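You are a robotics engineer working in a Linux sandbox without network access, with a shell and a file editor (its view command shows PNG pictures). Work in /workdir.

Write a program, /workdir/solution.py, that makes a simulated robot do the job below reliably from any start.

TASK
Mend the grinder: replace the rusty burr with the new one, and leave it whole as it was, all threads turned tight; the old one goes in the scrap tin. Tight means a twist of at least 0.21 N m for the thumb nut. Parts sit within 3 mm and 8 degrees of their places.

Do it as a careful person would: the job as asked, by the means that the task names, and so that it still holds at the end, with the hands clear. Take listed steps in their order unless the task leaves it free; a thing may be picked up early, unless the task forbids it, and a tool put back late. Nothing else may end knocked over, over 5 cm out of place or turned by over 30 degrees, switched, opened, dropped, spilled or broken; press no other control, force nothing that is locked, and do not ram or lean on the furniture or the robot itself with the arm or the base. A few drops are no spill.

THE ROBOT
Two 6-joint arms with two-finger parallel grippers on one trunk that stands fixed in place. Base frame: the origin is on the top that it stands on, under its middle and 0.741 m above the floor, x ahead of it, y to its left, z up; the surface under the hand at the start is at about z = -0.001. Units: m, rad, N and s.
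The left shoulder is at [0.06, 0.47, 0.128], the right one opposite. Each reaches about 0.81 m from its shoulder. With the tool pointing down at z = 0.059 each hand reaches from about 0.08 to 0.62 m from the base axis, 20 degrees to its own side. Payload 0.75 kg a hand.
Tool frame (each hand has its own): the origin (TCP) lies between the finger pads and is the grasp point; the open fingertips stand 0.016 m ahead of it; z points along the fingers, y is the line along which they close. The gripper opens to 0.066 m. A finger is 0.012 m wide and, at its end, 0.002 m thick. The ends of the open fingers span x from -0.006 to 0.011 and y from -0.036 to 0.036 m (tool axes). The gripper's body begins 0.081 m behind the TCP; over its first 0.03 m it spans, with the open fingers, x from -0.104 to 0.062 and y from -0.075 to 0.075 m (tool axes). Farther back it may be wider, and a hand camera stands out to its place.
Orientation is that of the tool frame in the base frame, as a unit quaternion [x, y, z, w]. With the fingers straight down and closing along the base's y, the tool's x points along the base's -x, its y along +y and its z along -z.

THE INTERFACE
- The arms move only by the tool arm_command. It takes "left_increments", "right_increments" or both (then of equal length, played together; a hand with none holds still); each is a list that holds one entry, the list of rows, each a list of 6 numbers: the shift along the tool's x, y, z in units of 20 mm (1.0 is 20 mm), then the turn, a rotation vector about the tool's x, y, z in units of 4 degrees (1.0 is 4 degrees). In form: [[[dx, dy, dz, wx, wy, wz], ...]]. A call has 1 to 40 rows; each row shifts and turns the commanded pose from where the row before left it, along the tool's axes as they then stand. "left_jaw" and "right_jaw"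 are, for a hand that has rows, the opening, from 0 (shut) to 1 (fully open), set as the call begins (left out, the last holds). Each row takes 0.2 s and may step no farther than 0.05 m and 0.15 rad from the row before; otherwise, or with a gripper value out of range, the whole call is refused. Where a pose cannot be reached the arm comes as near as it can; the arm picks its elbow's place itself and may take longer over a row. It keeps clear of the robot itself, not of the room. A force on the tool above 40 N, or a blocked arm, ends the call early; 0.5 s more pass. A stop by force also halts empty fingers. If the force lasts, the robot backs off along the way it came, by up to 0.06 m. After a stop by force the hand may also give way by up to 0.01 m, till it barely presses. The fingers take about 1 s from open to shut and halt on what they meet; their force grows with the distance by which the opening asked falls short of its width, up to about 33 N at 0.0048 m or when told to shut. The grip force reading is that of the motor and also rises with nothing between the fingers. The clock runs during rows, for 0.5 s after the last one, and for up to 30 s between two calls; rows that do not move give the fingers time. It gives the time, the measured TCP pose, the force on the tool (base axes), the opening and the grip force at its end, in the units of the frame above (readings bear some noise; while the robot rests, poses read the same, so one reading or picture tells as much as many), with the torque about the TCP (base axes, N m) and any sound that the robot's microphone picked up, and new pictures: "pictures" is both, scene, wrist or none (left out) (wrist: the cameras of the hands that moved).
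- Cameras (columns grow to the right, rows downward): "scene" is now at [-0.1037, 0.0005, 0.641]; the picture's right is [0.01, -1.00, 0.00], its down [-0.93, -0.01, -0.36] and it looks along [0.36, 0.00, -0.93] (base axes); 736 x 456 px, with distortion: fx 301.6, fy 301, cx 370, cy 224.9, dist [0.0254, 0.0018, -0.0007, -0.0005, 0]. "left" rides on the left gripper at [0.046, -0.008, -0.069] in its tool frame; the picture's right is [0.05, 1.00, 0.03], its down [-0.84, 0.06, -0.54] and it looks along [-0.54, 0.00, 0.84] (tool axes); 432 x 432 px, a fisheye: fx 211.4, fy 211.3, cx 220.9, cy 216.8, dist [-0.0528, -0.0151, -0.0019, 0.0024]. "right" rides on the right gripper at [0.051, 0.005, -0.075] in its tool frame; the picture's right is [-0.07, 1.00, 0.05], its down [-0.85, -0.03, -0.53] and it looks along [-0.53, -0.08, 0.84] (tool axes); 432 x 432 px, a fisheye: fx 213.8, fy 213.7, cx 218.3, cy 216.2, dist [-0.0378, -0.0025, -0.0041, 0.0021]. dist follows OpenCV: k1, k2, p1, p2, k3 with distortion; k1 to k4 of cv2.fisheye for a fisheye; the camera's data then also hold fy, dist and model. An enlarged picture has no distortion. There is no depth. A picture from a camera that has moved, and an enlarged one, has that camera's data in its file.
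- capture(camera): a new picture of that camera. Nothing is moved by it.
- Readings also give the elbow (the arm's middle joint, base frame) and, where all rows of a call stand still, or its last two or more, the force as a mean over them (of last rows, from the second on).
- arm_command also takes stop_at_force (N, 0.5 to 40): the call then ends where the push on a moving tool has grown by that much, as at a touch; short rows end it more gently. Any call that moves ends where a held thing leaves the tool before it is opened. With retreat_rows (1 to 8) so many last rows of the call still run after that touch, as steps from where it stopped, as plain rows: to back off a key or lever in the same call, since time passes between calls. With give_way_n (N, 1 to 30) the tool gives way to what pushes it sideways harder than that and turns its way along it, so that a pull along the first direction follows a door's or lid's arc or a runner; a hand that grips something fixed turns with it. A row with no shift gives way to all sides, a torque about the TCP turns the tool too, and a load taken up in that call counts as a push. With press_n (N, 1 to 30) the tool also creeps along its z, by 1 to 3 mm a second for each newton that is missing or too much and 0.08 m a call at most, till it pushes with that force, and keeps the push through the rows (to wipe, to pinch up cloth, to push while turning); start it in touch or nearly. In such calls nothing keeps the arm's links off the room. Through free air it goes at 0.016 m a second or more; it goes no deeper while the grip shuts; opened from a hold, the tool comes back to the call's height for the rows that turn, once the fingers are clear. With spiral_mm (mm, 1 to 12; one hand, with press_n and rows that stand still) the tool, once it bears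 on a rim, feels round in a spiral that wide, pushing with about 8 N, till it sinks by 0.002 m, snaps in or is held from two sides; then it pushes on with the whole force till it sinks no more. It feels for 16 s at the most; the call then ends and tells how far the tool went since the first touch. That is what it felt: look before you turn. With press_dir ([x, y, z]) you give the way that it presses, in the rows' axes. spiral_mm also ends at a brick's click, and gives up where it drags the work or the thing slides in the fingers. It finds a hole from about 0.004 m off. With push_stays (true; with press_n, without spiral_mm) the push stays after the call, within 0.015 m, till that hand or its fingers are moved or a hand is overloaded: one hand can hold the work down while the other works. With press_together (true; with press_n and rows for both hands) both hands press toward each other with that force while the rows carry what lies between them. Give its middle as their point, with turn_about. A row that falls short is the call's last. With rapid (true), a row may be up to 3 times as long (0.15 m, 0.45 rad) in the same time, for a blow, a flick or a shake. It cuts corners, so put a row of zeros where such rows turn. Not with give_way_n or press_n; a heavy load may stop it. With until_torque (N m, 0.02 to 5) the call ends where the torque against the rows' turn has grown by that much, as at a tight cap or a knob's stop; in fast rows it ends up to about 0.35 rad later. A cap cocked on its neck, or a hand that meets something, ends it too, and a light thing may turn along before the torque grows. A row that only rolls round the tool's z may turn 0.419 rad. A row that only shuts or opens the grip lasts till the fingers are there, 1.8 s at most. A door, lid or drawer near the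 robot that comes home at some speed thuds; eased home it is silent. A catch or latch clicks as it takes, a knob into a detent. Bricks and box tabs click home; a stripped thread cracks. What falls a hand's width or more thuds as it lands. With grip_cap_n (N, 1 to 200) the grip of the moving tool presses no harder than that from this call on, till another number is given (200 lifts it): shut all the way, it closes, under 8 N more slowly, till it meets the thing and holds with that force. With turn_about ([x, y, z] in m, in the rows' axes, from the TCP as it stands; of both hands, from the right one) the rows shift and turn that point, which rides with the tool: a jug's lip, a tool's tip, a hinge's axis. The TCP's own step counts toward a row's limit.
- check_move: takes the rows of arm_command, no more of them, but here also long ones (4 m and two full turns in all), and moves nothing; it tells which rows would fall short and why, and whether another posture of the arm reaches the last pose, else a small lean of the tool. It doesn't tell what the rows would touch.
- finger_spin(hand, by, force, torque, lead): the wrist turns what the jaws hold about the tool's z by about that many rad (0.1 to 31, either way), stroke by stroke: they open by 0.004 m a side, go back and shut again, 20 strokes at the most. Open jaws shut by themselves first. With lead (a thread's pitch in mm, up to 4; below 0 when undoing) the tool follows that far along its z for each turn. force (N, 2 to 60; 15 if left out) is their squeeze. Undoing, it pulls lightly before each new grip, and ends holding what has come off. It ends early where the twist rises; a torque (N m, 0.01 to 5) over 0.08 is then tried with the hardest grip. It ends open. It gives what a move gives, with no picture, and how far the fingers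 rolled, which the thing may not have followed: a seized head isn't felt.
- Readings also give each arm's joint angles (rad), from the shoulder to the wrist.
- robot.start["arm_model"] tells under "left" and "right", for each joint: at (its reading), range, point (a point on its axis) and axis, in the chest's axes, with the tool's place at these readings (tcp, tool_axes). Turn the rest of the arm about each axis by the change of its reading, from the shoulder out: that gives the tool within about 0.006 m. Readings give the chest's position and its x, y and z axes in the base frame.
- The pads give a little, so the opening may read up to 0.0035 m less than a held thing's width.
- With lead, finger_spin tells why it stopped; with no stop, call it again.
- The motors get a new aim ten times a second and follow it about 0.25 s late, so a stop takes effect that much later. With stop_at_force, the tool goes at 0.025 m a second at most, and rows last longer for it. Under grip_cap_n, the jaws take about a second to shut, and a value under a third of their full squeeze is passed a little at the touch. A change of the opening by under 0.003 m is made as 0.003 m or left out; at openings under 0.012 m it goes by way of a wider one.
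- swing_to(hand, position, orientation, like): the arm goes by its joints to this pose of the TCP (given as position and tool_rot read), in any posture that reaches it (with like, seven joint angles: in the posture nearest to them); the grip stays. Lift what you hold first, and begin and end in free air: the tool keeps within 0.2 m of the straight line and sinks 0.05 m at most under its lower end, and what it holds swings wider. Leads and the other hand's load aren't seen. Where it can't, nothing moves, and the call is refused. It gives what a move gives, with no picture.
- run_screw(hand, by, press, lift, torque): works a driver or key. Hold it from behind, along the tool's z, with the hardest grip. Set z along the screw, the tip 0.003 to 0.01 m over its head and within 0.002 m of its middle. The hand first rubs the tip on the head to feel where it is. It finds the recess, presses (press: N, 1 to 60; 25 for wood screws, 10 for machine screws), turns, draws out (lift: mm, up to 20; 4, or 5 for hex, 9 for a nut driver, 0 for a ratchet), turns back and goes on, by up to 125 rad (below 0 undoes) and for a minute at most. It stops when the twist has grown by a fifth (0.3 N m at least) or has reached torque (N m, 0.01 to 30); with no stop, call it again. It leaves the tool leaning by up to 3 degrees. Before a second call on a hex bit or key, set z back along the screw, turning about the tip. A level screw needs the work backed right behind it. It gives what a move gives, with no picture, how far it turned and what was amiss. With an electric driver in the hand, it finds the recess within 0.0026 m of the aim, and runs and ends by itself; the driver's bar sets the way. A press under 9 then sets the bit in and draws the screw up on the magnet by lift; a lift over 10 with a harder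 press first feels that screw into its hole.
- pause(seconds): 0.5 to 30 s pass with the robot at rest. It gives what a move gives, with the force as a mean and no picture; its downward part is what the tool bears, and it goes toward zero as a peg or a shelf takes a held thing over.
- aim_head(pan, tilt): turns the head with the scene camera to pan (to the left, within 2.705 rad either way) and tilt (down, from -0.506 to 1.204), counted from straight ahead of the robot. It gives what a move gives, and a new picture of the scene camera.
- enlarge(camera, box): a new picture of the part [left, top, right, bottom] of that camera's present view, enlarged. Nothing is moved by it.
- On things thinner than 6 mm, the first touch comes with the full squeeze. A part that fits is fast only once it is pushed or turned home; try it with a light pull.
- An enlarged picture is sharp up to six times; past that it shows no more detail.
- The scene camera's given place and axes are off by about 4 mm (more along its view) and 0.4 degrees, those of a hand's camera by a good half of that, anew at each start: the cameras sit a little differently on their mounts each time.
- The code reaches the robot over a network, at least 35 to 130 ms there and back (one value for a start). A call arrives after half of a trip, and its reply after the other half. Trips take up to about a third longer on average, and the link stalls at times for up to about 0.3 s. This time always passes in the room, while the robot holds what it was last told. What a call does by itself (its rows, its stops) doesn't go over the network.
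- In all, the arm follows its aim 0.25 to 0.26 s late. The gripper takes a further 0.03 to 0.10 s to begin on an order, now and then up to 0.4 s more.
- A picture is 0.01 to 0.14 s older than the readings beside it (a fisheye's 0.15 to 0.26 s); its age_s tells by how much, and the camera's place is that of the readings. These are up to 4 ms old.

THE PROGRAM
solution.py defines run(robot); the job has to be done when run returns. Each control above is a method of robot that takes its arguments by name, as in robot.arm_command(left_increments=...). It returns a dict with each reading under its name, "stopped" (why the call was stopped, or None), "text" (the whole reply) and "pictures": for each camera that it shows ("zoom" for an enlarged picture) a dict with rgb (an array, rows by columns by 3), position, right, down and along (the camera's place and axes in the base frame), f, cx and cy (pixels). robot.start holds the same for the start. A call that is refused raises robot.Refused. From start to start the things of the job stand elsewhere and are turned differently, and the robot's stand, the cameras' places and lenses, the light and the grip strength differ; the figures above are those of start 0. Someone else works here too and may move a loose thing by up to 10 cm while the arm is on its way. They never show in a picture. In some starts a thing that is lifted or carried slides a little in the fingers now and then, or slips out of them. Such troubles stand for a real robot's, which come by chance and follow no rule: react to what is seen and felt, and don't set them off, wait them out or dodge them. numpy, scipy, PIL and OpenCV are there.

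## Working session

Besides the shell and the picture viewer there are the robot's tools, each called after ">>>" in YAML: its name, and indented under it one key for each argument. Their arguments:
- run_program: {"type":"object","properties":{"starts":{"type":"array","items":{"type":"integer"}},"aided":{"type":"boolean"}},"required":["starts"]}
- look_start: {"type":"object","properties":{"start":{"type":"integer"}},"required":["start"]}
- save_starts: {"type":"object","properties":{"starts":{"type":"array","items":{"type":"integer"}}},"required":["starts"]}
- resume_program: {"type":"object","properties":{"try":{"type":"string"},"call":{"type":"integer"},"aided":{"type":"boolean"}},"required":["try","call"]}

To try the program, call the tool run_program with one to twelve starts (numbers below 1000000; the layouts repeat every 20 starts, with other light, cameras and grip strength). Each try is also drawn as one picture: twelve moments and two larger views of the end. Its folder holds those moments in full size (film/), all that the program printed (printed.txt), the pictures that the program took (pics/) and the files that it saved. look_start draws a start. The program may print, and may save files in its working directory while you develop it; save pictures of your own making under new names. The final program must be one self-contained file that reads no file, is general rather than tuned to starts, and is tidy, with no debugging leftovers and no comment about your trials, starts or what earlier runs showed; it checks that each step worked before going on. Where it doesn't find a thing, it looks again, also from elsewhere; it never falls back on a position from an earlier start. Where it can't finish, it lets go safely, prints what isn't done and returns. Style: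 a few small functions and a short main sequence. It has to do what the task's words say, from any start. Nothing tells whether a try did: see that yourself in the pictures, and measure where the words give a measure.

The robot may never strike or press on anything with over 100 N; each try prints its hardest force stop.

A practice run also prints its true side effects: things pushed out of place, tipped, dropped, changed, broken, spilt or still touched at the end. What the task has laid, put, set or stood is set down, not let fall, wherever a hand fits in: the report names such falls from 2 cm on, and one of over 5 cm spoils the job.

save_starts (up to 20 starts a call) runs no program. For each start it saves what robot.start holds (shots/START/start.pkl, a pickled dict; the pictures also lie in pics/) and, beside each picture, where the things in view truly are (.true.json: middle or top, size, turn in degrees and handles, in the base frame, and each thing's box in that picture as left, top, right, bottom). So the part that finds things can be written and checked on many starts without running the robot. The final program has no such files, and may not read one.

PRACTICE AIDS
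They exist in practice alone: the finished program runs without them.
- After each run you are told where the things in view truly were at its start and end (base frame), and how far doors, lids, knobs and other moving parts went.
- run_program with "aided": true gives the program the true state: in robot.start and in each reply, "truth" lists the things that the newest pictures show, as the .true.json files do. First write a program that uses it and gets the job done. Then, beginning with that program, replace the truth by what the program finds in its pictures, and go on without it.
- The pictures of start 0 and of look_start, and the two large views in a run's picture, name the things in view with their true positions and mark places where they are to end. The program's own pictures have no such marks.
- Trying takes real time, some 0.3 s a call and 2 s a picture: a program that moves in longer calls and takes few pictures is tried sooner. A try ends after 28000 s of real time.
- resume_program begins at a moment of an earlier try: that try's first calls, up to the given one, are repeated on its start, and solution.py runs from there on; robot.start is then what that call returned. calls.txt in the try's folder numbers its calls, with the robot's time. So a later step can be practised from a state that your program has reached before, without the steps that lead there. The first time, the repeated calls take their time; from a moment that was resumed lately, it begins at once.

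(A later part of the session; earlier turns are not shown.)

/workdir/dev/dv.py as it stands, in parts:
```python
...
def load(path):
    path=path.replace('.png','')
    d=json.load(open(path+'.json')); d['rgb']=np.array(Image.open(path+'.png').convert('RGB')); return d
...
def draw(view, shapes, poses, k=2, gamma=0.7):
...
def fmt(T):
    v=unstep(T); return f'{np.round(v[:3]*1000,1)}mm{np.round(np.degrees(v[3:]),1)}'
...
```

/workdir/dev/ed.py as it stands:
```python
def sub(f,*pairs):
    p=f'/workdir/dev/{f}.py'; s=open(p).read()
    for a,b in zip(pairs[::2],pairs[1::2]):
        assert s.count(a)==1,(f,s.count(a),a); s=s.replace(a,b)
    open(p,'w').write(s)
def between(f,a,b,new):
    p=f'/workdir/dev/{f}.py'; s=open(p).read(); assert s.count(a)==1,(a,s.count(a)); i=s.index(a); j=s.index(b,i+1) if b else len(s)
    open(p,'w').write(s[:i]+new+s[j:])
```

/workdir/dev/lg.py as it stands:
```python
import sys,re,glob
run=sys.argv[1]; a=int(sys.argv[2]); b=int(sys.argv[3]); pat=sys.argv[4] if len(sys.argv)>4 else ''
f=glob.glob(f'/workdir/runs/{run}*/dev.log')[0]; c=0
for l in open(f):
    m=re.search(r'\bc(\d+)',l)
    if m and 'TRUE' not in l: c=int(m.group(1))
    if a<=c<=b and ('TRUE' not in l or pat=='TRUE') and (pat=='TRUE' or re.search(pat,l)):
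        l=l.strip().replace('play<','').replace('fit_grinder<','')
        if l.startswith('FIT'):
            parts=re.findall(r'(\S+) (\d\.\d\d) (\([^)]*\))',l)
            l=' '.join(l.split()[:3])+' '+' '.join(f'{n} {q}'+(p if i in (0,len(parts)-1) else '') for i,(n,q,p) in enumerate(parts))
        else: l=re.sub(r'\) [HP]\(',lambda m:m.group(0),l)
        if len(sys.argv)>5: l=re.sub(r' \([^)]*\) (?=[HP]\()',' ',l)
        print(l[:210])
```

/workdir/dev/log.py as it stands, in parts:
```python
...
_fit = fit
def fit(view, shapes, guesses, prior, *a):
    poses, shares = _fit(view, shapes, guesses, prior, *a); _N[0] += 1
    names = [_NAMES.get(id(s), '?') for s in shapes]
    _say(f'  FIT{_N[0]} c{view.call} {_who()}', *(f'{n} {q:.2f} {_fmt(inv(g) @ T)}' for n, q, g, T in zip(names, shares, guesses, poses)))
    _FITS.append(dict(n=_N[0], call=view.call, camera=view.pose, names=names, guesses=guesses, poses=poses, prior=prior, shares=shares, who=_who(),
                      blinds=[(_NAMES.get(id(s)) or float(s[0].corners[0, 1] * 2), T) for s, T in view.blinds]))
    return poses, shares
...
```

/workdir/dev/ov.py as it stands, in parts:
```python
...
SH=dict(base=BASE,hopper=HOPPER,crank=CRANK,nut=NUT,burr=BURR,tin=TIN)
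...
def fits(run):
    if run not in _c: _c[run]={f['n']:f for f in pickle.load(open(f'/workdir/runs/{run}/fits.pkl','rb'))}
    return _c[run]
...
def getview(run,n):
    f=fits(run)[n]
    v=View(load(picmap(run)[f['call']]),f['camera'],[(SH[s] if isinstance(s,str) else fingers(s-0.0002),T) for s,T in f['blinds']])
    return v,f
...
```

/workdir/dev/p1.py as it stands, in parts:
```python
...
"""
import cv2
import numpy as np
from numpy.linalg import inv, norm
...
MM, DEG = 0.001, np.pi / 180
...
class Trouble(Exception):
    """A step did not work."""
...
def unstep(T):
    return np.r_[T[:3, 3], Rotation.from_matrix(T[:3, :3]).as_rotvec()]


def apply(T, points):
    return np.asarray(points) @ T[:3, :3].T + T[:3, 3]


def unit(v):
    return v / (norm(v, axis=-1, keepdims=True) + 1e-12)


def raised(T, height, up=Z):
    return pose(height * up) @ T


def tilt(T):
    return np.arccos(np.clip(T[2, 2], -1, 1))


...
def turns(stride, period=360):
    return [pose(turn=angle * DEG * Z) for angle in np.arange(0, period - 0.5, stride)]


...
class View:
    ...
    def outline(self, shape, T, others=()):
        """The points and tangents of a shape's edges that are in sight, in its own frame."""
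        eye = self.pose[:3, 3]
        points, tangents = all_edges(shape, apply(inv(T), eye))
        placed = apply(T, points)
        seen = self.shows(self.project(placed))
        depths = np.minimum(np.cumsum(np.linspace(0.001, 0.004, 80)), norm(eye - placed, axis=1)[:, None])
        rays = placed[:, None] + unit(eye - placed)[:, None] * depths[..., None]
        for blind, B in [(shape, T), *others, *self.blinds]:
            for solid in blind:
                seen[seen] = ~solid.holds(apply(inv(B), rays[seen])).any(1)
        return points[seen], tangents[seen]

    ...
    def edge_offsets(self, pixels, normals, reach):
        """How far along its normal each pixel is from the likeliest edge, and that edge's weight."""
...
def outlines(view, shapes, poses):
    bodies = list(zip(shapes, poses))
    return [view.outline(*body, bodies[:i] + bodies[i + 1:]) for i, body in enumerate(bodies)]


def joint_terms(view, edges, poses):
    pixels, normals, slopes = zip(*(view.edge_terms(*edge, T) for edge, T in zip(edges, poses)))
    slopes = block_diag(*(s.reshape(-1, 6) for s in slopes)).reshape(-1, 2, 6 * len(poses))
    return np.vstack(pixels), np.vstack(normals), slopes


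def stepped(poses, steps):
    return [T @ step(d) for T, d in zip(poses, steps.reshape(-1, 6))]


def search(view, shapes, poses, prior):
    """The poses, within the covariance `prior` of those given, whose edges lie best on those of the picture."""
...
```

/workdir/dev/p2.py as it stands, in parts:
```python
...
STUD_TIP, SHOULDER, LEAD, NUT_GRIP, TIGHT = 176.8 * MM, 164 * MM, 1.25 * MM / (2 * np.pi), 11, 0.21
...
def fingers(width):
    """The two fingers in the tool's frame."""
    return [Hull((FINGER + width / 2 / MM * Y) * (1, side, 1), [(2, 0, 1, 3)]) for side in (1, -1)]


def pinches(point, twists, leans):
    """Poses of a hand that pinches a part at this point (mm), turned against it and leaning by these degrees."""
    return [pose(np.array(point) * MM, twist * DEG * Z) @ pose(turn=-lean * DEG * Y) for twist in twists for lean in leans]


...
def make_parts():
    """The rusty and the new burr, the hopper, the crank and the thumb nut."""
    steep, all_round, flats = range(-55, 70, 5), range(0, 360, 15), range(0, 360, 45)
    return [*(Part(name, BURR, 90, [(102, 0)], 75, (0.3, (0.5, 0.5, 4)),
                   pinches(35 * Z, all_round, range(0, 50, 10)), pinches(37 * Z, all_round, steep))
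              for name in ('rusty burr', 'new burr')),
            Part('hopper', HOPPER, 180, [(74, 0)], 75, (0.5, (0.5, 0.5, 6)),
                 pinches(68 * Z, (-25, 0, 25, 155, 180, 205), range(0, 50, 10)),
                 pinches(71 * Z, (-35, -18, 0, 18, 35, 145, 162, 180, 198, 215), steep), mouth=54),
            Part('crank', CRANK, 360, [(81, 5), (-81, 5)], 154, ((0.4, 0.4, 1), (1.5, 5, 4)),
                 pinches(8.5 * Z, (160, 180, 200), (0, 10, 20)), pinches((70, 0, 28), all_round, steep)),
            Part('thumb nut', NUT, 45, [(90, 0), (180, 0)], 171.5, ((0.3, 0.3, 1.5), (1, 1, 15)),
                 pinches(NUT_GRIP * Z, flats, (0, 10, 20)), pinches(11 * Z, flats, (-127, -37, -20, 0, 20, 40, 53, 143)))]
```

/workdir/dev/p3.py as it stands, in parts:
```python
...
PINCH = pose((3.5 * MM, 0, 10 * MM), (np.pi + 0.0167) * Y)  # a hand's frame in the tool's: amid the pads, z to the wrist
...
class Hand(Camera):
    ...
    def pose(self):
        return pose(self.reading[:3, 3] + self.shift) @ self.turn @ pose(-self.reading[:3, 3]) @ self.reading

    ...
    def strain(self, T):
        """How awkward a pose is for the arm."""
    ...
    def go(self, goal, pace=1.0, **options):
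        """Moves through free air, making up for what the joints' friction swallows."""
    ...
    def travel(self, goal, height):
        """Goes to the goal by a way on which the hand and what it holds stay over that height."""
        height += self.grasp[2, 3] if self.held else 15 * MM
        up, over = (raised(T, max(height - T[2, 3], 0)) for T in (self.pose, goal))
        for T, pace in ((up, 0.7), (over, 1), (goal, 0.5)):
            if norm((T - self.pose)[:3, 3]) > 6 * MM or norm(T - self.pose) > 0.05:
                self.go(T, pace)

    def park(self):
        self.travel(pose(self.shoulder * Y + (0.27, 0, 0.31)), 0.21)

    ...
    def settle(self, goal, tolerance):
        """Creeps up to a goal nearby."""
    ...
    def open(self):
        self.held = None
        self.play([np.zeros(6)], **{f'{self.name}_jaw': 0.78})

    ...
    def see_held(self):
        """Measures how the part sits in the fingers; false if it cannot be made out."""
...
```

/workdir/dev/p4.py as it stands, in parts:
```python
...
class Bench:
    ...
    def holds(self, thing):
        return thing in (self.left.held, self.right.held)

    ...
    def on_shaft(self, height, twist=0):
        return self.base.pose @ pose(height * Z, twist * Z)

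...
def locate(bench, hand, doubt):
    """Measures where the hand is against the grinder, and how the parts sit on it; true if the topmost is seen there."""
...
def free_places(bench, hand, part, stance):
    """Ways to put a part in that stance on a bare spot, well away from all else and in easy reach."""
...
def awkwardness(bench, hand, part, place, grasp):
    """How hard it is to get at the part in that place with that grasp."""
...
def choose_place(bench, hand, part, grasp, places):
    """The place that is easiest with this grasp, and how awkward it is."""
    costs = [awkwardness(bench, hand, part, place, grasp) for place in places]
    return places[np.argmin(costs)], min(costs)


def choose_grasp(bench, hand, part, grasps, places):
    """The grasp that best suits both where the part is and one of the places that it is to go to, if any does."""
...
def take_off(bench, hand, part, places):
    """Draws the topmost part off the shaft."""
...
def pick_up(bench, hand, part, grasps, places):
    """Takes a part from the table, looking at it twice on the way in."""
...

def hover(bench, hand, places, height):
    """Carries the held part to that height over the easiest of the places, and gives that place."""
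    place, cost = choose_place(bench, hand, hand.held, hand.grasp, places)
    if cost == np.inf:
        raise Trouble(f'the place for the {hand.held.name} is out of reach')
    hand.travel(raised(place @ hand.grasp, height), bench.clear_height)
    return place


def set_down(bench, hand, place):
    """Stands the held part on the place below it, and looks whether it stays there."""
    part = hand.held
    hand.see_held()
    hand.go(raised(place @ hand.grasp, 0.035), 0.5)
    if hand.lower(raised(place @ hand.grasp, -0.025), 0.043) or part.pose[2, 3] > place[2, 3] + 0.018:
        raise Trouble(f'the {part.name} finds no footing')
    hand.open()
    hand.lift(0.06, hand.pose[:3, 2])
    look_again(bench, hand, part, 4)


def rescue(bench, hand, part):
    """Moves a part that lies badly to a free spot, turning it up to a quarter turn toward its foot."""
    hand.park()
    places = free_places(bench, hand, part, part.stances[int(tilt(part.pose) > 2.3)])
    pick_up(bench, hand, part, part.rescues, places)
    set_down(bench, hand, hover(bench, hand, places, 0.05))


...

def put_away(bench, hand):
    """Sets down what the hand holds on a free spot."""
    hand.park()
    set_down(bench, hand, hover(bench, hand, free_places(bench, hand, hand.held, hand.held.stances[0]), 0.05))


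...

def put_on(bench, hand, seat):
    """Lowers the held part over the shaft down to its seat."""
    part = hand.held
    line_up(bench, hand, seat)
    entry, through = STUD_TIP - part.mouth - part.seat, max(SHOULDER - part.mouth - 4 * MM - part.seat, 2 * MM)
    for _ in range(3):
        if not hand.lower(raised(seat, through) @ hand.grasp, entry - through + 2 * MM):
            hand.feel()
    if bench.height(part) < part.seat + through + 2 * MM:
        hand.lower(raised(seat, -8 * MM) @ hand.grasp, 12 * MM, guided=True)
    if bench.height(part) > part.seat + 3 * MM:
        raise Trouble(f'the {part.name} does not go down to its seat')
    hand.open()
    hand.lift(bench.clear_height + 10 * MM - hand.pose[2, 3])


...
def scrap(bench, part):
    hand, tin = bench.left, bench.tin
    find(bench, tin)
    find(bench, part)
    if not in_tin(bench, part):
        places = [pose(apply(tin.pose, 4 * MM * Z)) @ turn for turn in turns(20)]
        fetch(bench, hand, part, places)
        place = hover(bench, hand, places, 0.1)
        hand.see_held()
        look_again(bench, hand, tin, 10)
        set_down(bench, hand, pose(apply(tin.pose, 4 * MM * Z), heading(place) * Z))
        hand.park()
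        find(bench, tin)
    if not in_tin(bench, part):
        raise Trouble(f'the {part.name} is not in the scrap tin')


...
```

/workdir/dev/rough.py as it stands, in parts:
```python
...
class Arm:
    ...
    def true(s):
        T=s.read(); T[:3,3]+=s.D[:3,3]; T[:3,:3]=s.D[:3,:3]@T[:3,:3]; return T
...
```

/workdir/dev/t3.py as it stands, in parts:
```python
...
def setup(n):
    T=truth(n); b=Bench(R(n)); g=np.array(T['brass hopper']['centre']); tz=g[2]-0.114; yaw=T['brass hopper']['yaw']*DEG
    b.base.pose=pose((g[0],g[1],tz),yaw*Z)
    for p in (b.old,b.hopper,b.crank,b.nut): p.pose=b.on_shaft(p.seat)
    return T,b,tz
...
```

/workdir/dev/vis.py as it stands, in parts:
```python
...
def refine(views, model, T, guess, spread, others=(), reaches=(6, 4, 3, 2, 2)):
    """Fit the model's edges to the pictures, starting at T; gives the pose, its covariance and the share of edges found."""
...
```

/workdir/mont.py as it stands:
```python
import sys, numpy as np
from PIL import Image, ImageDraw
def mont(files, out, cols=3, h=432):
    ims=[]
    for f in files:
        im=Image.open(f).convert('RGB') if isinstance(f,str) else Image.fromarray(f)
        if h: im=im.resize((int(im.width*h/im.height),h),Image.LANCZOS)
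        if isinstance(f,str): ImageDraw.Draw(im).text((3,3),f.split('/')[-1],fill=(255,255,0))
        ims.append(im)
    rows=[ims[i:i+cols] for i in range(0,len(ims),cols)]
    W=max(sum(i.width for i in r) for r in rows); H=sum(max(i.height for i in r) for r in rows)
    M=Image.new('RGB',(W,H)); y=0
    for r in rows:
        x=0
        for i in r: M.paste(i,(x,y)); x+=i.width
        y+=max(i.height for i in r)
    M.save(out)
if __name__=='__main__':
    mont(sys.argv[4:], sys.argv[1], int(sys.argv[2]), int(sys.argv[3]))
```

View /workdir/dev/v1.png

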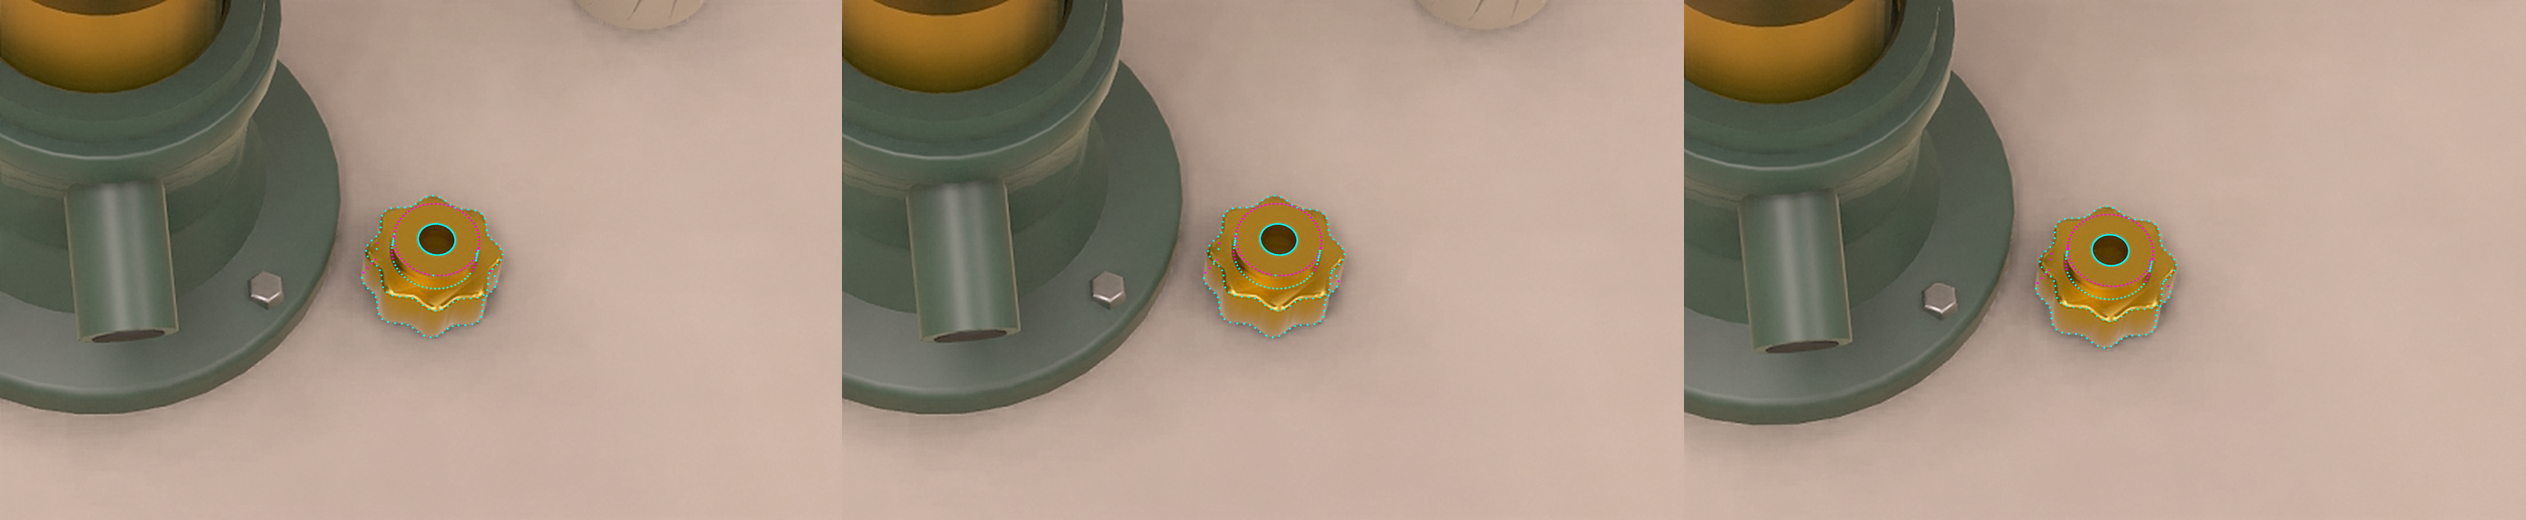

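```bash
cd /workdir/dev && cat dv.py ed.py t3.py mk.sh; grep -h "face_grinder" ../runs/021_start*/dev.log | grep FIT | awk '{print $5,$6,$7}' | sort | head -20;  grep -h "locate<line_up" ../runs/021_start*/dev.log | grep FIT | awk '{print $5,$6,$7, NF}' | sort | head -24 | tail -18
```

```text
import json, sys, glob, pickle, time
sys.path.insert(0,'/workdir'); sys.path.insert(0,'/workdir/dev')
for _f in ('p1','p2','p3','p4'):
    try: exec(open(f'/workdir/dev/{_f}.py').read())
    except FileNotFoundError: pass
from PIL import Image
from mont import mont
np.set_printoptions(precision=4, suppress=True, linewidth=160)
def load(path):
    path=path.replace('.png','')
    d=json.load(open(path+'.json')); d['rgb']=np.array(Image.open(path+'.png').convert('RGB')); return d
def pic(run,n,start='*'):
    return load(glob.glob(f'/workdir/runs/{run:03d}_start{start}/pics/{n:03d}_*.png')[0])
def draw(view, shapes, poses, k=2, gamma=0.7):
    im=cv2.resize(np.uint8(255*(view.rgb/255.)**gamma),None,fx=k,fy=k,interpolation=cv2.INTER_CUBIC)
    px,nr,_=joint_terms(view,outlines(view,shapes,poses),poses)
    if len(px):
        off,w=view.edge_offsets(px,nr,2)
        for p,o,ww in zip(px,off,w):
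            q=(p+0.5)*k-0.5
            cv2.circle(im,(int(round(q[0]*16)),int(round(q[1]*16))),20,(0,255,255) if abs(o)<1.5 and ww>0.2 else (255,0,255),-1,cv2.LINE_AA,4)
    return im
def fmt(T):
    v=unstep(T); return f'{np.round(v[:3]*1000,1)}mm{np.round(np.degrees(v[3:]),1)}'
def start(n): return pickle.load(open(f'/workdir/shots/{n}/start.pkl','rb'))
def truth(n):
    T={}
    for c in ('right','left','scene'):
        for t in json.load(open(f'/workdir/shots/{n}/pics/000_{c}.true.json'))['things']:
            if 'centre' in t: T[t['name']]=t
            elif t['name'] not in T: T[t['name']]=dict(t,centre=t['top'])
    return T
def reading(r,side): return pose(r[side+'_position'],Rotation.from_quat(r[side+'_tool_rot']).as_rotvec())
def sub(f,*pairs):
    p=f'/workdir/dev/{f}.py'; s=open(p).read()
    for a,b in zip(pairs[::2],pairs[1::2]):
        assert s.count(a)==1,(f,s.count(a),a); s=s.replace(a,b)
    open(p,'w').write(s)
def between(f,a,b,new):
    p=f'/workdir/dev/{f}.py'; s=open(p).read(); assert s.count(a)==1,(a,s.count(a)); i=s.index(a); j=s.index(b,i+1) if b else len(s)
    open(p,'w').write(s[:i]+new+s[j:])
from dv import *
class R:
    Refused=KeyError
    def __init__(s,n): s.start=start(n)
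    def aim_head(s,**k): return s.start
    def capture(s,camera): return s.start
def setup(n):
    T=truth(n); b=Bench(R(n)); g=np.array(T['brass hopper']['centre']); tz=g[2]-0.114; yaw=T['brass hopper']['yaw']*DEG
    b.base.pose=pose((g[0],g[1],tz),yaw*Z)
    for p in (b.old,b.hopper,b.crank,b.nut): p.pose=b.on_shaft(p.seat)
    return T,b,tz
if __name__=='__main__':
  for n in range(int(sys.argv[1]),20,2):
    T,b,tz=setup(n); out=[]; t0=time.time()
    l,e=choose_stroke(b,b.right); out.append(f'{l/DEG:.0f}/{(e[1]-e[0])/DEG:.0f}')
    def plan(h,p,pl):
        gr=choose_grasp(b,h,p,p.grasps,pl)
        if gr is None: out.append('NONE'); p.pose=pl[0]; return
        P,c=choose_place(b,h,p,gr,pl); c0=awkwardness(b,h,p,p.pose,gr); p.pose=P
        out.append(f'{c0+c:.1f}L{tilt(gr)/DEG:.0f}')
    for p in (b.nut,b.crank,b.hopper): plan(b.right,p,free_places(b,b.right,p,p.stances[0]))
    b.new.pose=pose((*T['new burr']['centre'][:2],tz),T['new burr']['yaw']*DEG*Z)
    plan(b.left,b.old,[pose((*T['scrap tin']['centre'][:2],tz+.004))@t for t in turns(20)])
    for p in (b.new,b.hopper,b.crank,b.nut): plan(b.right,p,[b.on_shaft(p.seat) @ t for t in turns(p.period / DEG)])
    print(n,*out,f'{time.time()-t0:.0f}s',sep='|',flush=True)
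#!/bin/bash
cd /workdir/dev; cat "$@" > ../solution.py
0.47 (43.5,10.3,-10.2|h0.9 t1.4,-5.2)
0.49 (46.4,11.3,-10.4|h-0.1 t1.6,-6.0)
0.50 (44.1,10.0,-10.3|h0.1 t1.4,-5.2)
0.52 (45.7,10.7,-9.4|h-2.0 t2.0,-5.6)
0.54 (48.9,9.8,-9.7|h-0.4 t1.5,-6.7)
0.58 (43.8,10.9,-11.1|h0.3 t1.5,-5.4)
0.77 (-8.0,8.0,-10.5|h-0.4 t0.9,1.8)
0.82 (2.7,-10.8,15.0|h3.9 t-4.2,-1.3)
0.83 (-0.2,0.6,0.8|h-0.2 t0.1,-0.1)
0.83 (-0.9,0.6,0.3|h-0.8 t-0.1,0.4)
0.84 (-1.0,-0.4,0.8|h0.2 t-0.2,0.1)
0.84 (3.8,-7.0,-0.2|h3.4 t-1.8,-0.2)
0.85 (-0.2,-3.9,3.0|h0.3 t0.5,-0.6)
0.85 (-0.8,-0.3,0.3|h0.0 t-0.1,0.1)
0.85 (-1.0,-0.8,0.7|h0.0 t-0.0,0.0)
0.85 (0.2,0.7,0.5|h-0.3 t0.0,-0.1)
0.85 (5.2,4.9,6.1|h-0.7 t2.0,-0.1)
0.85 (8.1,-5.8,-1.7|h-0.6 t-0.9,-0.5)
0.85 (9.7,-4.8,9.4|h-1.2 t1.4,-1.2)
0.86 (-1.5,-0.7,0.4|h-0.0 t0.1,0.3)
0.54 (-0.4,-3.1,-0.8|h1.4 t-0.4,-0.2) 11
0.70 (1.2,-0.8,-0.3|h-0.5 t0.1,-0.3) 11
0.78 (-0.6,-0.8,-0.1|h-0.1 t-0.3,0.1) 15
0.81 (0.6,-0.2,-0.5|h-0.2 t-0.2,-0.3) 15
0.81 (0.7,0.1,-2.1|h-0.4 t-0.0,-0.2) 15
0.82 (1.1,1.0,1.0|h-0.1 t0.2,-0.1) 15
0.83 (1.0,-0.5,-0.1|h-0.1 t0.0,-0.2) 19
0.84 (-0.6,1.1,-0.2|h-0.3 t0.1,0.2) 11
0.85 (-0.6,-0.6,-0.5|h-0.1 t-0.2,0.2) 15
0.85 (-1.9,-0.9,-0.2|h0.4 t-0.0,0.3) 11
0.85 (-4.0,1.2,0.8|h-0.0 t0.0,0.3) 15
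0.86 (0.0,0.3,-0.4|h-0.1 t0.1,-0.0) 19
0.86 (0.4,-0.5,-0.9|h0.5 t-0.1,-0.2) 11
0.86 (0.6,0.7,-0.3|h-0.8 t-0.1,0.2) 11
0.87 (0.2,-2.3,-0.0|h0.4 t-0.3,-0.1) 15
0.88 (-0.8,0.9,-0.5|h-0.0 t0.1,0.0) 19
0.88 (0.2,-0.1,0.4|h0.1 t-0.0,-0.1) 15
0.88 (1.8,-0.0,-0.6|h0.3 t-0.0,-0.4) 15
```

```bash
cd /workdir/dev && export OMP_NUM_THREADS=1; cat > t5.py <<'E'
from ov import *
for n in (19,20,23):
    v,f=getview('021_start17',n); sh=[SH[s] for s in f['names']]; g=f['guesses']
    for it in range(3):
        p,s=fit(v,sh,g,f['prior']); print(n,it,s.round(2),fmt(inv(f['guesses'][0])@p[0]))
        g=[p[0]@inv(g[0])@T for T in g]
E
python3 t5.py; cd ..; python3 dev/lg.py 021_start17 8 16 '' | cut -c1-200 | tail -8; grep TRUE runs/021_start17/dev.log | head -1; grep "find_grinder" runs/021_start17/dev.log | head -3 | cut -c1-200
```

```text
19 0 [0.58 0.55 0.47 0.45 0.52] [ 43.8  10.9 -11.1]mm[ 1.5 -5.4  0.3]
19 1 [0.88 0.83 0.89 0.66 0.87] [ 40.8  10.8 -10.6]mm[ 1.  -5.3  1.6]
19 2 [0.87 0.82 0.89 0.67 0.87] [ 40.8  10.8 -10.6]mm[ 1.  -5.4  1.8]
20 0 [0.49 0.35 0.55 0.48 0.48] [ 46.4  11.3 -10.4]mm[ 1.6 -6.  -0.1]
20 1 [0.85 0.87 0.91 0.72 0.87] [ 41.1  10.7 -10.9]mm[ 1.  -5.3  1.6]
20 2 [0.85 0.87 0.92 0.71 0.87] [ 41.1  10.7 -10.9]mm[ 1.  -5.3  1.9]
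23 0 [0.54 0.46 0.53 0.46 0.49] [48.9  9.8 -9.7]mm[ 1.4 -6.7 -0.4]
23 1 [0.86 0.88 0.92 0.73 0.85] [ 40.6   9.9 -11.2]mm[ 0.8 -5.3  1.6]
23 2 [0.84 0.88 0.92 0.67 0.85] [ 40.6   9.9 -11.2]mm[ 0.8 -5.3  1.9]
FIT18 c9 find_grinder<survey base 0.59(0.1,0.1,-0.3|h0.9 t0.4,-0.1) burr 0.93 hopper 0.89 crank 0.30 nut 0.96(-0.1,-1.0,-1.2|h7.7 t0.5,-0.4)
c11 t20 r open<face_grinder (271.1,-469.7,309.7|h-0.2 t-0.1,0.2) H(523.0,64.5,310.6|h83.4 t-0.1,0.2) F[ 5 -1  5] M0.02 w50.9
c12 t26 r move<go (135.3,-41.3,213.0|h80.2 t-0.8,-27.6) H(82.2,-23.2,214.0|h163.9 t-0.8,-27.6) F[-1 -7 -2] M-0.02 w50.9
c13 t26 r move<go (133.9,-34.0,219.1|h80.7 t-0.1,-28.6) H(74.8,-23.8,220.0|h164.4 t-0.1,-28.6) F[-1 -6 -2] M0.00 w50.9
c14 t28 r rest<look<locate (134.3,-33.9,219.2|h80.7 t-0.2,-28.7) H(74.8,-23.4,220.1|h164.4 t-0.2,-28.7) F[-1 -4 -1] M0.01 w50.9
FIT19 c15 locate<face_grinder base 0.58(43.8,10.9,-11.1|h0.3 t1.5,-5.4) burr 0.55 hopper 0.47 crank 0.45 nut 0.52(29.1,-1.0,-12.5|h8.7 t-0.9,-5.6)
TROUBLE c15 the right hand does not see the grinder
c16 t33 r move<go (267.3,-469.8,303.1|h-0.1 t1.4,0.7) H(522.6,60.7,304.0|h83.6 t1.4,0.7) F[-5  0 -6] M-0.03 w50.9
  TRUE new bu[ 80 -76  22]y-77t0 brass [147  36 114]y-83t0 grinde[150   3 171]y-83t0 thumb [147  36 173]y-83t0 rusty [147  36  97]y-83t0 scrap [111 210  14]y-82t0
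  FIT3 c9 find_grinder<survey<attempt ? 0.79 (0.2,-1.1,-0.7|h0.0 t0.3,-0.2)
  FIT4 c9 fit_grinder<find_grinder<survey base 0.72 (0.1,0.0,-0.3|h6.2 t0.3,-0.2) burr 0.85 (-0.1,-0.3,-0.3|h6.2 t0.2,-0.3) hopper 0.90 (-0.1,-0.3,-0.2|h4.6 t0.3,-0.3) crank 0.27 (-0.5,-0.8,-0.5|h4.1 
  FIT5 c9 fit_grinder<find_grinder<survey base 0.59 (0.1,-0.0,-0.1|h0.6 t0.1,-0.3) burr 0.87 (-0.3,-0.1,-0.1|h0.6 t0.2,-0.3) hopper 0.90 (-0.3,-0.2,-0.1|h0.1 t0.2,-0.3) crank 0.27 (-0.8,-0.4,-0.3|h0.8
```

```bash
cd /workdir/dev && export OMP_NUM_THREADS=1; python3 - <<'E'
from ed import *
sub('p1','''        depths = np.minimum(np.cumsum(np.linspace(0.001, 0.004, 80)), norm(eye - placed, axis=1)[:, None])
        rays = placed[:, None] + unit(eye - placed)[:, None] * depths[..., None]
        for blind, B in [(shape, T), *others, *self.blinds]:
            for solid in blind:
                seen[seen] = ~solid.holds(apply(inv(B), rays[seen])).any(1)
''','''        ways = unit(eye - placed)
        for blind, B in [(shape, T), *others, *self.blinds]:
            near = np.maximum(np.sum((B[:3, 3] - placed) * ways, 1, keepdims=True) - 0.06, 0)
            depths = np.minimum(near + np.cumsum(np.linspace(MM, 3 * MM, 90)), norm(eye - placed, axis=1)[:, None])
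            rays = apply(inv(B), placed[:, None] + ways[:, None] * depths[..., None])
            for solid in blind:
                seen[seen] = ~solid.holds(rays[seen]).any(1)
''')
between('p1','def fit(view',None,'''def refine(view, shapes, poses, guesses, prior, least):
    """Draws the shapes' edges onto those next to them; gives their poses and, for each, the share of its edge points
    in sight (or of `least` points) that were found."""
    firmness = inv(prior)
    for reaches in ((6, 4, 3), (3, 2, 2)):
        edges = outlines(view, shapes, poses)
        counts = np.array([len(points) for points, _ in edges])
        if not counts.any():
            return guesses, np.zeros(len(shapes))
        for reach in reaches:
            pixels, normals, slopes = joint_terms(view, edges, poses)
            offset, weight = view.edge_offsets(pixels, normals, reach)
            J, d = np.einsum('ni,nij->nj', normals, slopes), np.zeros(len(prior))
            back = np.concatenate([unstep(inv(T) @ guess) for T, guess in zip(poses, guesses)])
            for _ in range(4):
                w = weight / (1 + ((offset - J @ d) / (0.4 * reach)) ** 2) ** 2 / 4
                d = np.linalg.solve(J.T * w @ J + firmness, J.T @ (w * offset) + firmness @ back)
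            poses = stepped(poses, d)
    found = (np.abs(offset - J @ d) < 1.5) * np.minimum(2 * weight, 1)
    return poses, np.bincount(np.repeat(np.arange(len(shapes)), counts), found, len(shapes)) / np.maximum(counts, least)


def fit(view, shapes, guesses, prior, least=30):
    """Fits shapes to a picture together, searching on from a half-good fit; gives their poses and shares."""
    best = refine(view, shapes, search(view, shapes, guesses, prior), guesses, prior, least)
    if 0.4 < best[1].max() < 0.75:
        second = refine(view, shapes, search(view, shapes, best[0], prior), guesses, prior, least)
        best = max(best, second, key=lambda result: result[1].sum())
    return best
''')
E
cat > t5.py <<'E'
from ov import *
for a in sys.argv[1:]:
    if '_' in a: run=a; continue
    v,f=getview(run,int(a)); sh=[SH[s] for s in f['names']]; g=f['guesses']; t=time.time()
    p,s=fit(v,sh,g,f['prior'],110 if len(sh)==1 and f['names'][0]!='base' else 30); print(run,a,f['shares'].round(2),s.round(2),fmt(inv(f['guesses'][0])@p[0]),[len(o[0]) for o in outlines(v,sh,p)],f'{time.time()-t:.1f}s')
E
python3 t5.py 021_start17 19 20 21 22 23 24 021_start6 112 174 484 021_start3 193 199
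```

```text
021_start17 19 [0.58 0.55 0.47 0.45 0.52] [0.88 0.87 0.87 0.71 0.87] [ 41.1  10.7 -10.2]mm[ 1.  -5.5  1.3] [219, 64, 228, 175, 204] 1.1s
021_start17 20 [0.49 0.35 0.55 0.48 0.48] [0.86 0.95 0.91 0.71 0.87] [ 41.4  10.6 -10.6]mm[ 1.1 -5.4  1.4] [217, 63, 225, 176, 204] 1.1s
021_start17 21 [0.52 0.55 0.46 0.45 0.49] [0.88 0.87 0.87 0.72 0.86] [ 41.2  10.5 -10.7]mm[ 1.1 -5.4  1.1] [210, 56, 226, 174, 204] 1.0s
021_start17 22 [0.5  0.57 0.46 0.6  0.45] [0.91 0.91 0.86 0.72 0.86] [ 41.1  10.4 -10.8]mm[ 1.  -5.4  1.2] [210, 48, 228, 172, 204] 1.0s
021_start17 23 [0.54 0.46 0.53 0.46 0.49] [0.87 0.9  0.9  0.72 0.86] [ 40.9   9.9 -10.9]mm[ 0.9 -5.4  1.4] [214, 60, 223, 177, 206] 1.0s
021_start17 24 [0.47 0.68 0.48 0.55 0.54] [0.85 0.85 0.9  0.7  0.87] [ 40.7  10.4 -10.7]mm[ 1.  -5.3  1.4] [210, 60, 225, 177, 204] 1.0s
021_start6 112 [0.58] [0.58] [-1.4 -0.6 -4.9]mm[ 0.3 -0.2 -0.6] [95] 0.1s
021_start6 174 [0.57] [0.56] [-1.2  0.  -4.8]mm[ 0.2 -0.2 -0.6] [95] 0.1s
021_start6 484 [0.6] [0.61] [-1.  -0.1 -4.8]mm[ 0.2 -0.1 -0.5] [94] 0.1s
021_start3 193 [0.53 0.37] [0.73 0.33] [ 0.  -3.2 -1.2]mm[-0.4 -0.3  1.1] [174, 11] 0.4s
021_start3 199 [0.51 0.  ] [0.67 0.  ] [-0.2 -3.3 -0.8]mm[-0.1  0.1  0.9] [206, 0] 0.4s
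```

```bash
cd /workdir; grep "look_again<scrap" runs/0{17,21}_start*/dev.log | grep FIT | sed 's/dev.log: *//; s/sight<look_again<scrap//' | grep -v start6/; python3 - <<'E'
import json,glob
S={}
for n in range(20):
    for t in json.load(open(f'/workdir/shots/{n}/pics/000_scene.true.json'))['things']:
        S.setdefault(t['name'],set()).add(tuple(t.get('size',())))
print(S)
E
for k in "look_again<pick_up" "look_again<set_down" "see_held" "sight<find"; do echo $k; for r in runs/021_start*; do grep "FIT.*$k" $r/dev.log | awk -v r=${r##*start} '{k=$2" "$4; if($5>m[k])m[k]=$5} END{for(k in m) print m[k],k,r}'; done | sort | awk '$1>0.5' | head -12 | tr '\n' ';'; echo; done
```

```text
runs/017_start14/FIT177 c317  tin 0.96 (-3.2,-1.8,-5.4|h-0.7 t0.7,0.3)
runs/017_start16/FIT207 c349  tin 1.00 (-7.8,1.3,-0.8|h-0.8 t0.2,-1.1)
runs/017_start5/FIT103 c280  tin 0.99 (-7.3,1.4,-5.5|h-1.6 t-0.4,1.0)
runs/021_start1/FIT101 c280  tin 0.95 (0.3,-0.3,-5.4|h-0.9 t-1.5,0.7)
runs/021_start10/FIT173 c300  tin 0.87 (-5.6,0.3,-4.0|h-0.7 t-0.1,-0.5)
runs/021_start11/FIT107 c405  tin 0.88 (-1.6,-4.0,-3.9|h-0.5 t0.1,-0.5)
runs/021_start13/FIT101 c264  tin 0.77 (-0.7,-2.3,0.8|h-1.1 t-0.2,0.1)
runs/021_start17/FIT107 c318  tin 0.85 (-3.9,-0.6,-10.2|h-2.0 t0.1,0.8)
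runs/021_start18/FIT133 c454  tin 0.97 (-6.9,-1.2,-3.0|h-0.4 t-0.5,-1.1)
runs/021_start19/FIT99 c255  tin 0.95 (0.6,0.4,-1.4|h0.7 t1.0,-0.5)
runs/021_start3/FIT100 c268  tin 0.97 (-2.1,-3.0,-2.5|h-0.2 t-0.3,-1.1)
runs/021_start4/FIT101 c274  tin 0.80 (-1.0,-10.4,-1.3|h0.0 t-0.5,0.1)
runs/021_start8/FIT119 c578  tin 0.83 (-4.5,2.1,-3.6|h-2.7 t-0.0,-0.0)
runs/021_start9/FIT101 c268  tin 0.95 (-3.9,-3.8,-3.1|h-0.9 t-0.4,-0.7)
{'new burr': {(0.038, 0.038, 0.044)}, 'brass hopper': {(0.092, 0.092, 0.078)}, 'grinder handle': {(0.095, 0.028, 0.036)}, 'thumb nut': {(0.031, 0.031, 0.017)}, 'rusty burr': {(0.038, 0.038, 0.044)}, 'scrap tin': {(0.12, 0.09), (0.13, 0.1, 0.028)}, 'leaflet': {(0.42, 0.193, 0.265)}}
look_again<pick_up
0.72 c347 burr 3;0.72 c349 burr 9;0.74 c530 nut 1;0.74 c532 burr 18;0.75 c866 nut 8;0.76 c343 burr 3;0.76 c555 nut 10;0.76 c567 nut 17;0.77 c456 burr 11;0.78 c366 burr 17;0.79 c345 burr 9;0.79 c351 burr 10;
look_again<set_down
0.75 c109 nut 10;0.75 c119 nut 9;0.76 c103 nut 19;0.76 c115 nut 3;0.76 c167 nut 17;0.77 c305 burr 1;0.78 c123 nut 4;0.78 c127 nut 1;0.79 c291 burr 13;0.79 c300 burr 4;0.79 c431 burr 11;0.81 c326 burr 10;
see_held
0.67 c885 nut 8;0.68 c319 nut 6;0.68 c508 nut 19;0.69 c676 nut 11;0.70 c513 nut 19;0.70 c880 nut 8;0.71 c142 nut 17;0.71 c395 nut 8;0.72 c576 burr 8;0.72 c681 nut 11;0.73 c545 nut 4;0.73 c550 nut 4;
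sight<find
 c301 nut 18; c302 burr 3; c305 burr 3; c322 burr 3; c323 burr 9; c330 burr 3; c332 burr 3; c335 burr 9; c506 burr 18;0.51 c237 tin 4;0.51 c372 tin 11;0.52 c232 tin 9;
```

```bash
cd /workdir/dev && export OMP_NUM_THREADS=1; python3 - <<'E'
from ed import *
sub('p2','pinches(11 * Z, flats, (-127, -37, -20, 0, 20, 40, 53, 143))','pinches(9 * Z, flats, range(-127, 233, 18))')
between('p4','def hover(','def set_down','''def hover(bench, hand, places):
    """Carries the held part to the easiest of the places, stopping short of it, and gives that place."""
    place, cost = choose_place(bench, hand, hand.held, hand.grasp, places)
    if cost == np.inf:
        raise Trouble(f'the place for the {hand.held.name} is out of reach')
    hand.travel(raised(place @ hand.grasp @ pose(0.06 * Z), 0.03), bench.clear_height)
    return place


''')
between('p4','def rescue(','def put_on','''def plan_rescue(bench, hand, part):
    """A hand that can move a part which lies badly, and places for it: a quarter turn nearer its foot, if that can be."""
    righted = part.stances[int(tilt(part.pose) > 2.3)]
    same = min(part.stances, key=lambda T: abs(tilt(T) - tilt(part.pose)) - 0.01 * T[2, :3] @ part.pose[2, :3])
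    for helper in sorted(bench.hands, key=lambda other: other is not hand):
        for stance in (righted, same):
            places = free_places(bench, helper, part, stance)
            if choose_grasp(bench, helper, part, part.rescues, places) is not None:
                return helper, places
    raise Trouble(f'no hand can get at the {part.name}')


def fetch(bench, hand, part, places):
    """Gets a part into the hand, wherever it is, with a grasp that suits one of the places."""
    for _ in range(5):
        if part in bench.stack:
            take_off(bench, hand, part, places)
        elif not hand.held and tilt(part.pose) < 0.5 and choose_grasp(bench, hand, part, part.grasps, places) is not None:
            pick_up(bench, hand, part, part.grasps, places)
        if hand.held is part:
            return
        helper, spots = plan_rescue(bench, hand, part)
        pick_up(bench, helper, part, part.rescues, spots)
        set_down(bench, helper, hover(bench, helper, spots))
        helper.park()
    raise Trouble(f'the {part.name} does not get back on its foot')


def put_away(bench, hand):
    """Sets down what the hand holds on a free spot."""
    hand.park()
    part = hand.held
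    for stance in part.stances:
        places = free_places(bench, hand, part, stance)
        if choose_place(bench, hand, part, hand.grasp, places)[1] < np.inf:
            break
    set_down(bench, hand, hover(bench, hand, places))
    hand.park()


def outlook(bench, hand, T):
    """How much of the grinder the hand's camera would see past the held part from that pose."""
    view = copy(hand.lens)
    view.pose, view.blinds = T @ hand.mount, [(fingers(hand.width), T @ inv(PINCH)), (hand.held.shape, T @ inv(hand.grasp))]
    return sum(len(points) for points, _ in outlines(view, *zip(*((t.shape, t.pose) for t in (bench.base, *bench.stack)))))


def line_up(bench, hand, seat):
    """Brings the held part exactly over the stud."""
    part, over = hand.held, raised(seat, STUD_TIP + 18 * MM - hand.held.seat)
    aside = [over @ turn @ pose((20 * MM + 0.65 * part.middle[2]) * X) @ turn.T @ hand.grasp for turn in turns(45)]
    hand.travel(min(aside, key=lambda T: hand.strain(T) - outlook(bench, hand, T) / 100), bench.clear_height)
    if not hand.see_held() or awkwardness(bench, hand, part, seat, hand.grasp) == np.inf:
        put_away(bench, hand)
        raise Trouble(f'the {part.name} sits askew in the fingers')
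    locate(bench, hand, 6)
    hand.go(over @ hand.grasp, 0.5)
    hand.see_held()
    hand.settle(over @ hand.grasp, 0.7 * MM)


''')
sub('p4','set_down(bench, hand, hover(bench, hand, places, 0.05))','set_down(bench, hand, hover(bench, hand, places))','hover(bench, hand, places, 0.1)','hover(bench, hand, places)',
'''            put_away(bench, hand)
            hand.park()
''','''            put_away(bench, hand)
''')
sub('p1','import cv2\n','from copy import copy\n\nimport cv2\n')
E
cat > t6.py <<'E'
from ov import *
ims=[]
for r in sys.argv[2:]:
    for n,f in fits(r).items():
        if 'line_up' in f['who'] and f['names'][0]=='base' and len(f['names'])==int(sys.argv[1]):
            v,f=getview(r,n); ims.append(draw(v,[SH[s] for s in f['names']],f['poses'],1)); break
mont(ims,'/workdir/dev/v1.png',4,380)
E
python3 t6.py 2 021_start{1,4,8,9,10,11,13,19}
```

```text
(no output)
```

View /workdir/dev/v1.png

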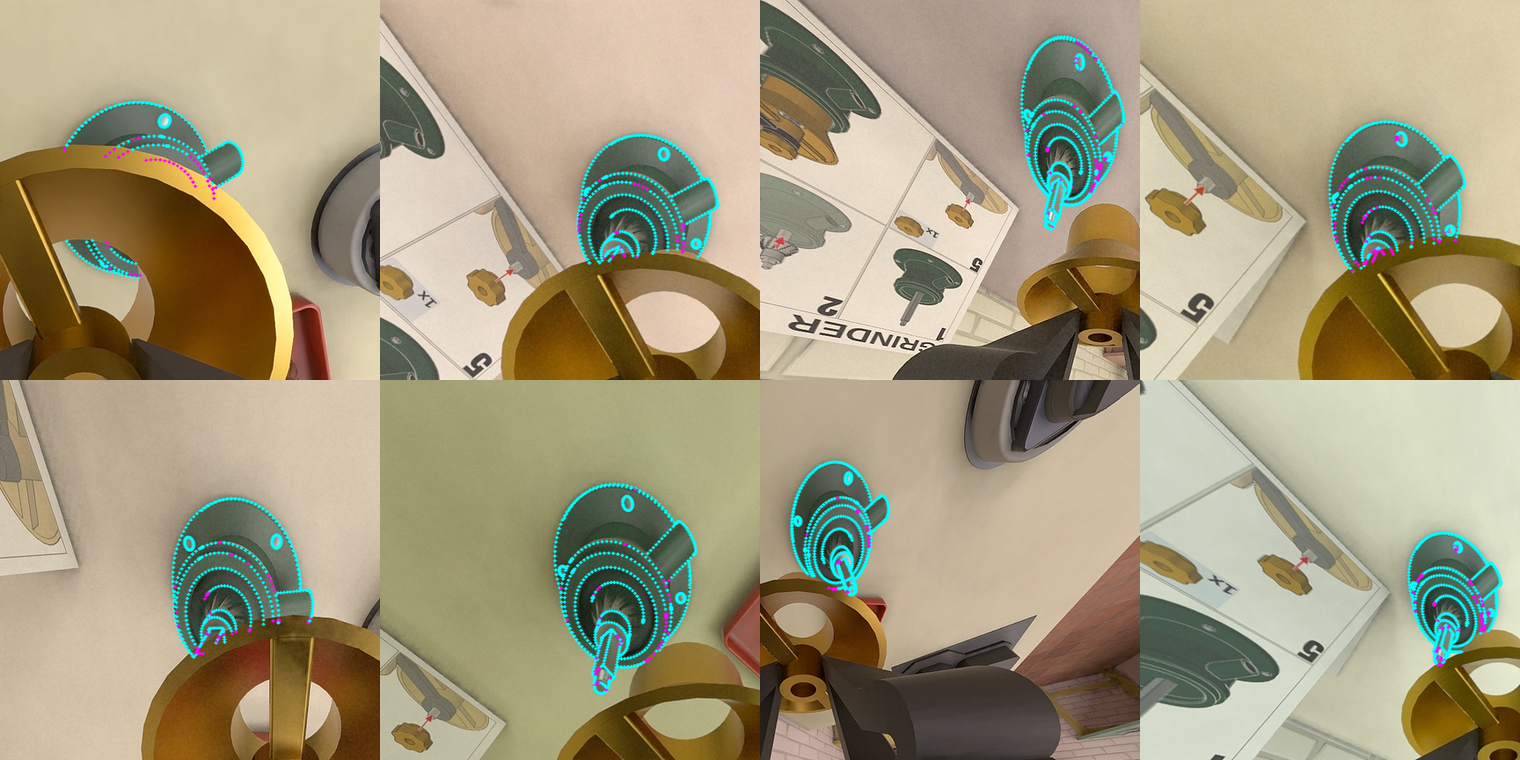

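```bash
cd /workdir/dev && export OMP_NUM_THREADS=1; cat > t7.py <<'E'
from t3 import *
T,b,tz=setup(3); h=b.right; h.width=0.025
for p,stack in ((b.hopper,[b.old]),(b.new,[]),(b.crank,[b.old,b.hopper]),(b.nut,[b.old,b.hopper,b.crank])):
  for q in b.parts: q.pose=b.on_shaft(q.seat) if q in stack else None
  for lean in (0,20):
    h.held=p; h.grasp=pose(p.grasps[0][:3,3],180*DEG*Z)@pose(turn=-lean*DEG*Y); over=raised(b.on_shaft(p.seat),STUD_TIP+18*MM-p.seat)
    for d in ((45,60,75) if p is b.hopper else (0,20,35)):
        print(p.name,lean,d,[outlook(b,h,over@t@pose(d*MM*X)@t.T@h.grasp) for t in turns(45)])
E
python3 t7.py
```

```text
hopper 0 45 [148, 142, 317, 447, 527, 436, 245, 135]
hopper 0 60 [128, 83, 341, 581, 600, 542, 271, 83]
hopper 0 75 [119, 75, 411, 622, 690, 593, 328, 70]
hopper 20 45 [358, 449, 694, 667, 581, 671, 687, 428]
hopper 20 60 [306, 436, 727, 588, 507, 611, 724, 385]
hopper 20 75 [307, 408, 737, 516, 334, 534, 736, 332]
new burr 0 0 [461, 461, 461, 461, 461, 461, 461, 461]
new burr 0 20 [384, 412, 511, 562, 556, 563, 505, 404]
new burr 0 35 [363, 421, 554, 572, 595, 601, 543, 405]
new burr 20 0 [555, 555, 555, 555, 555, 555, 555, 555]
new burr 20 20 [507, 530, 605, 599, 597, 599, 596, 524]
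new burr 20 35 [454, 554, 604, 563, 529, 581, 614, 530]
crank 0 0 [306, 306, 306, 306, 306, 306, 306, 306]
crank 0 20 [358, 331, 398, 346, 221, 356, 413, 363]
crank 0 35 [399, 377, 439, 419, 212, 456, 455, 373]
crank 20 0 [219, 219, 219, 219, 219, 219, 219, 219]
crank 20 20 [304, 407, 444, 328, 177, 253, 319, 323]
crank 20 35 [343, 516, 507, 354, 136, 282, 395, 400]
thumb nut 0 0 [572, 572, 572, 572, 572, 572, 572, 572]
thumb nut 0 20 [469, 511, 576, 528, 510, 585, 603, 530]
thumb nut 0 35 [503, 501, 638, 520, 469, 609, 673, 542]
thumb nut 20 0 [694, 694, 694, 694, 694, 694, 694, 694]
thumb nut 20 20 [717, 706, 697, 644, 623, 654, 737, 710]
thumb nut 20 35 [650, 704, 728, 553, 462, 599, 798, 725]
```

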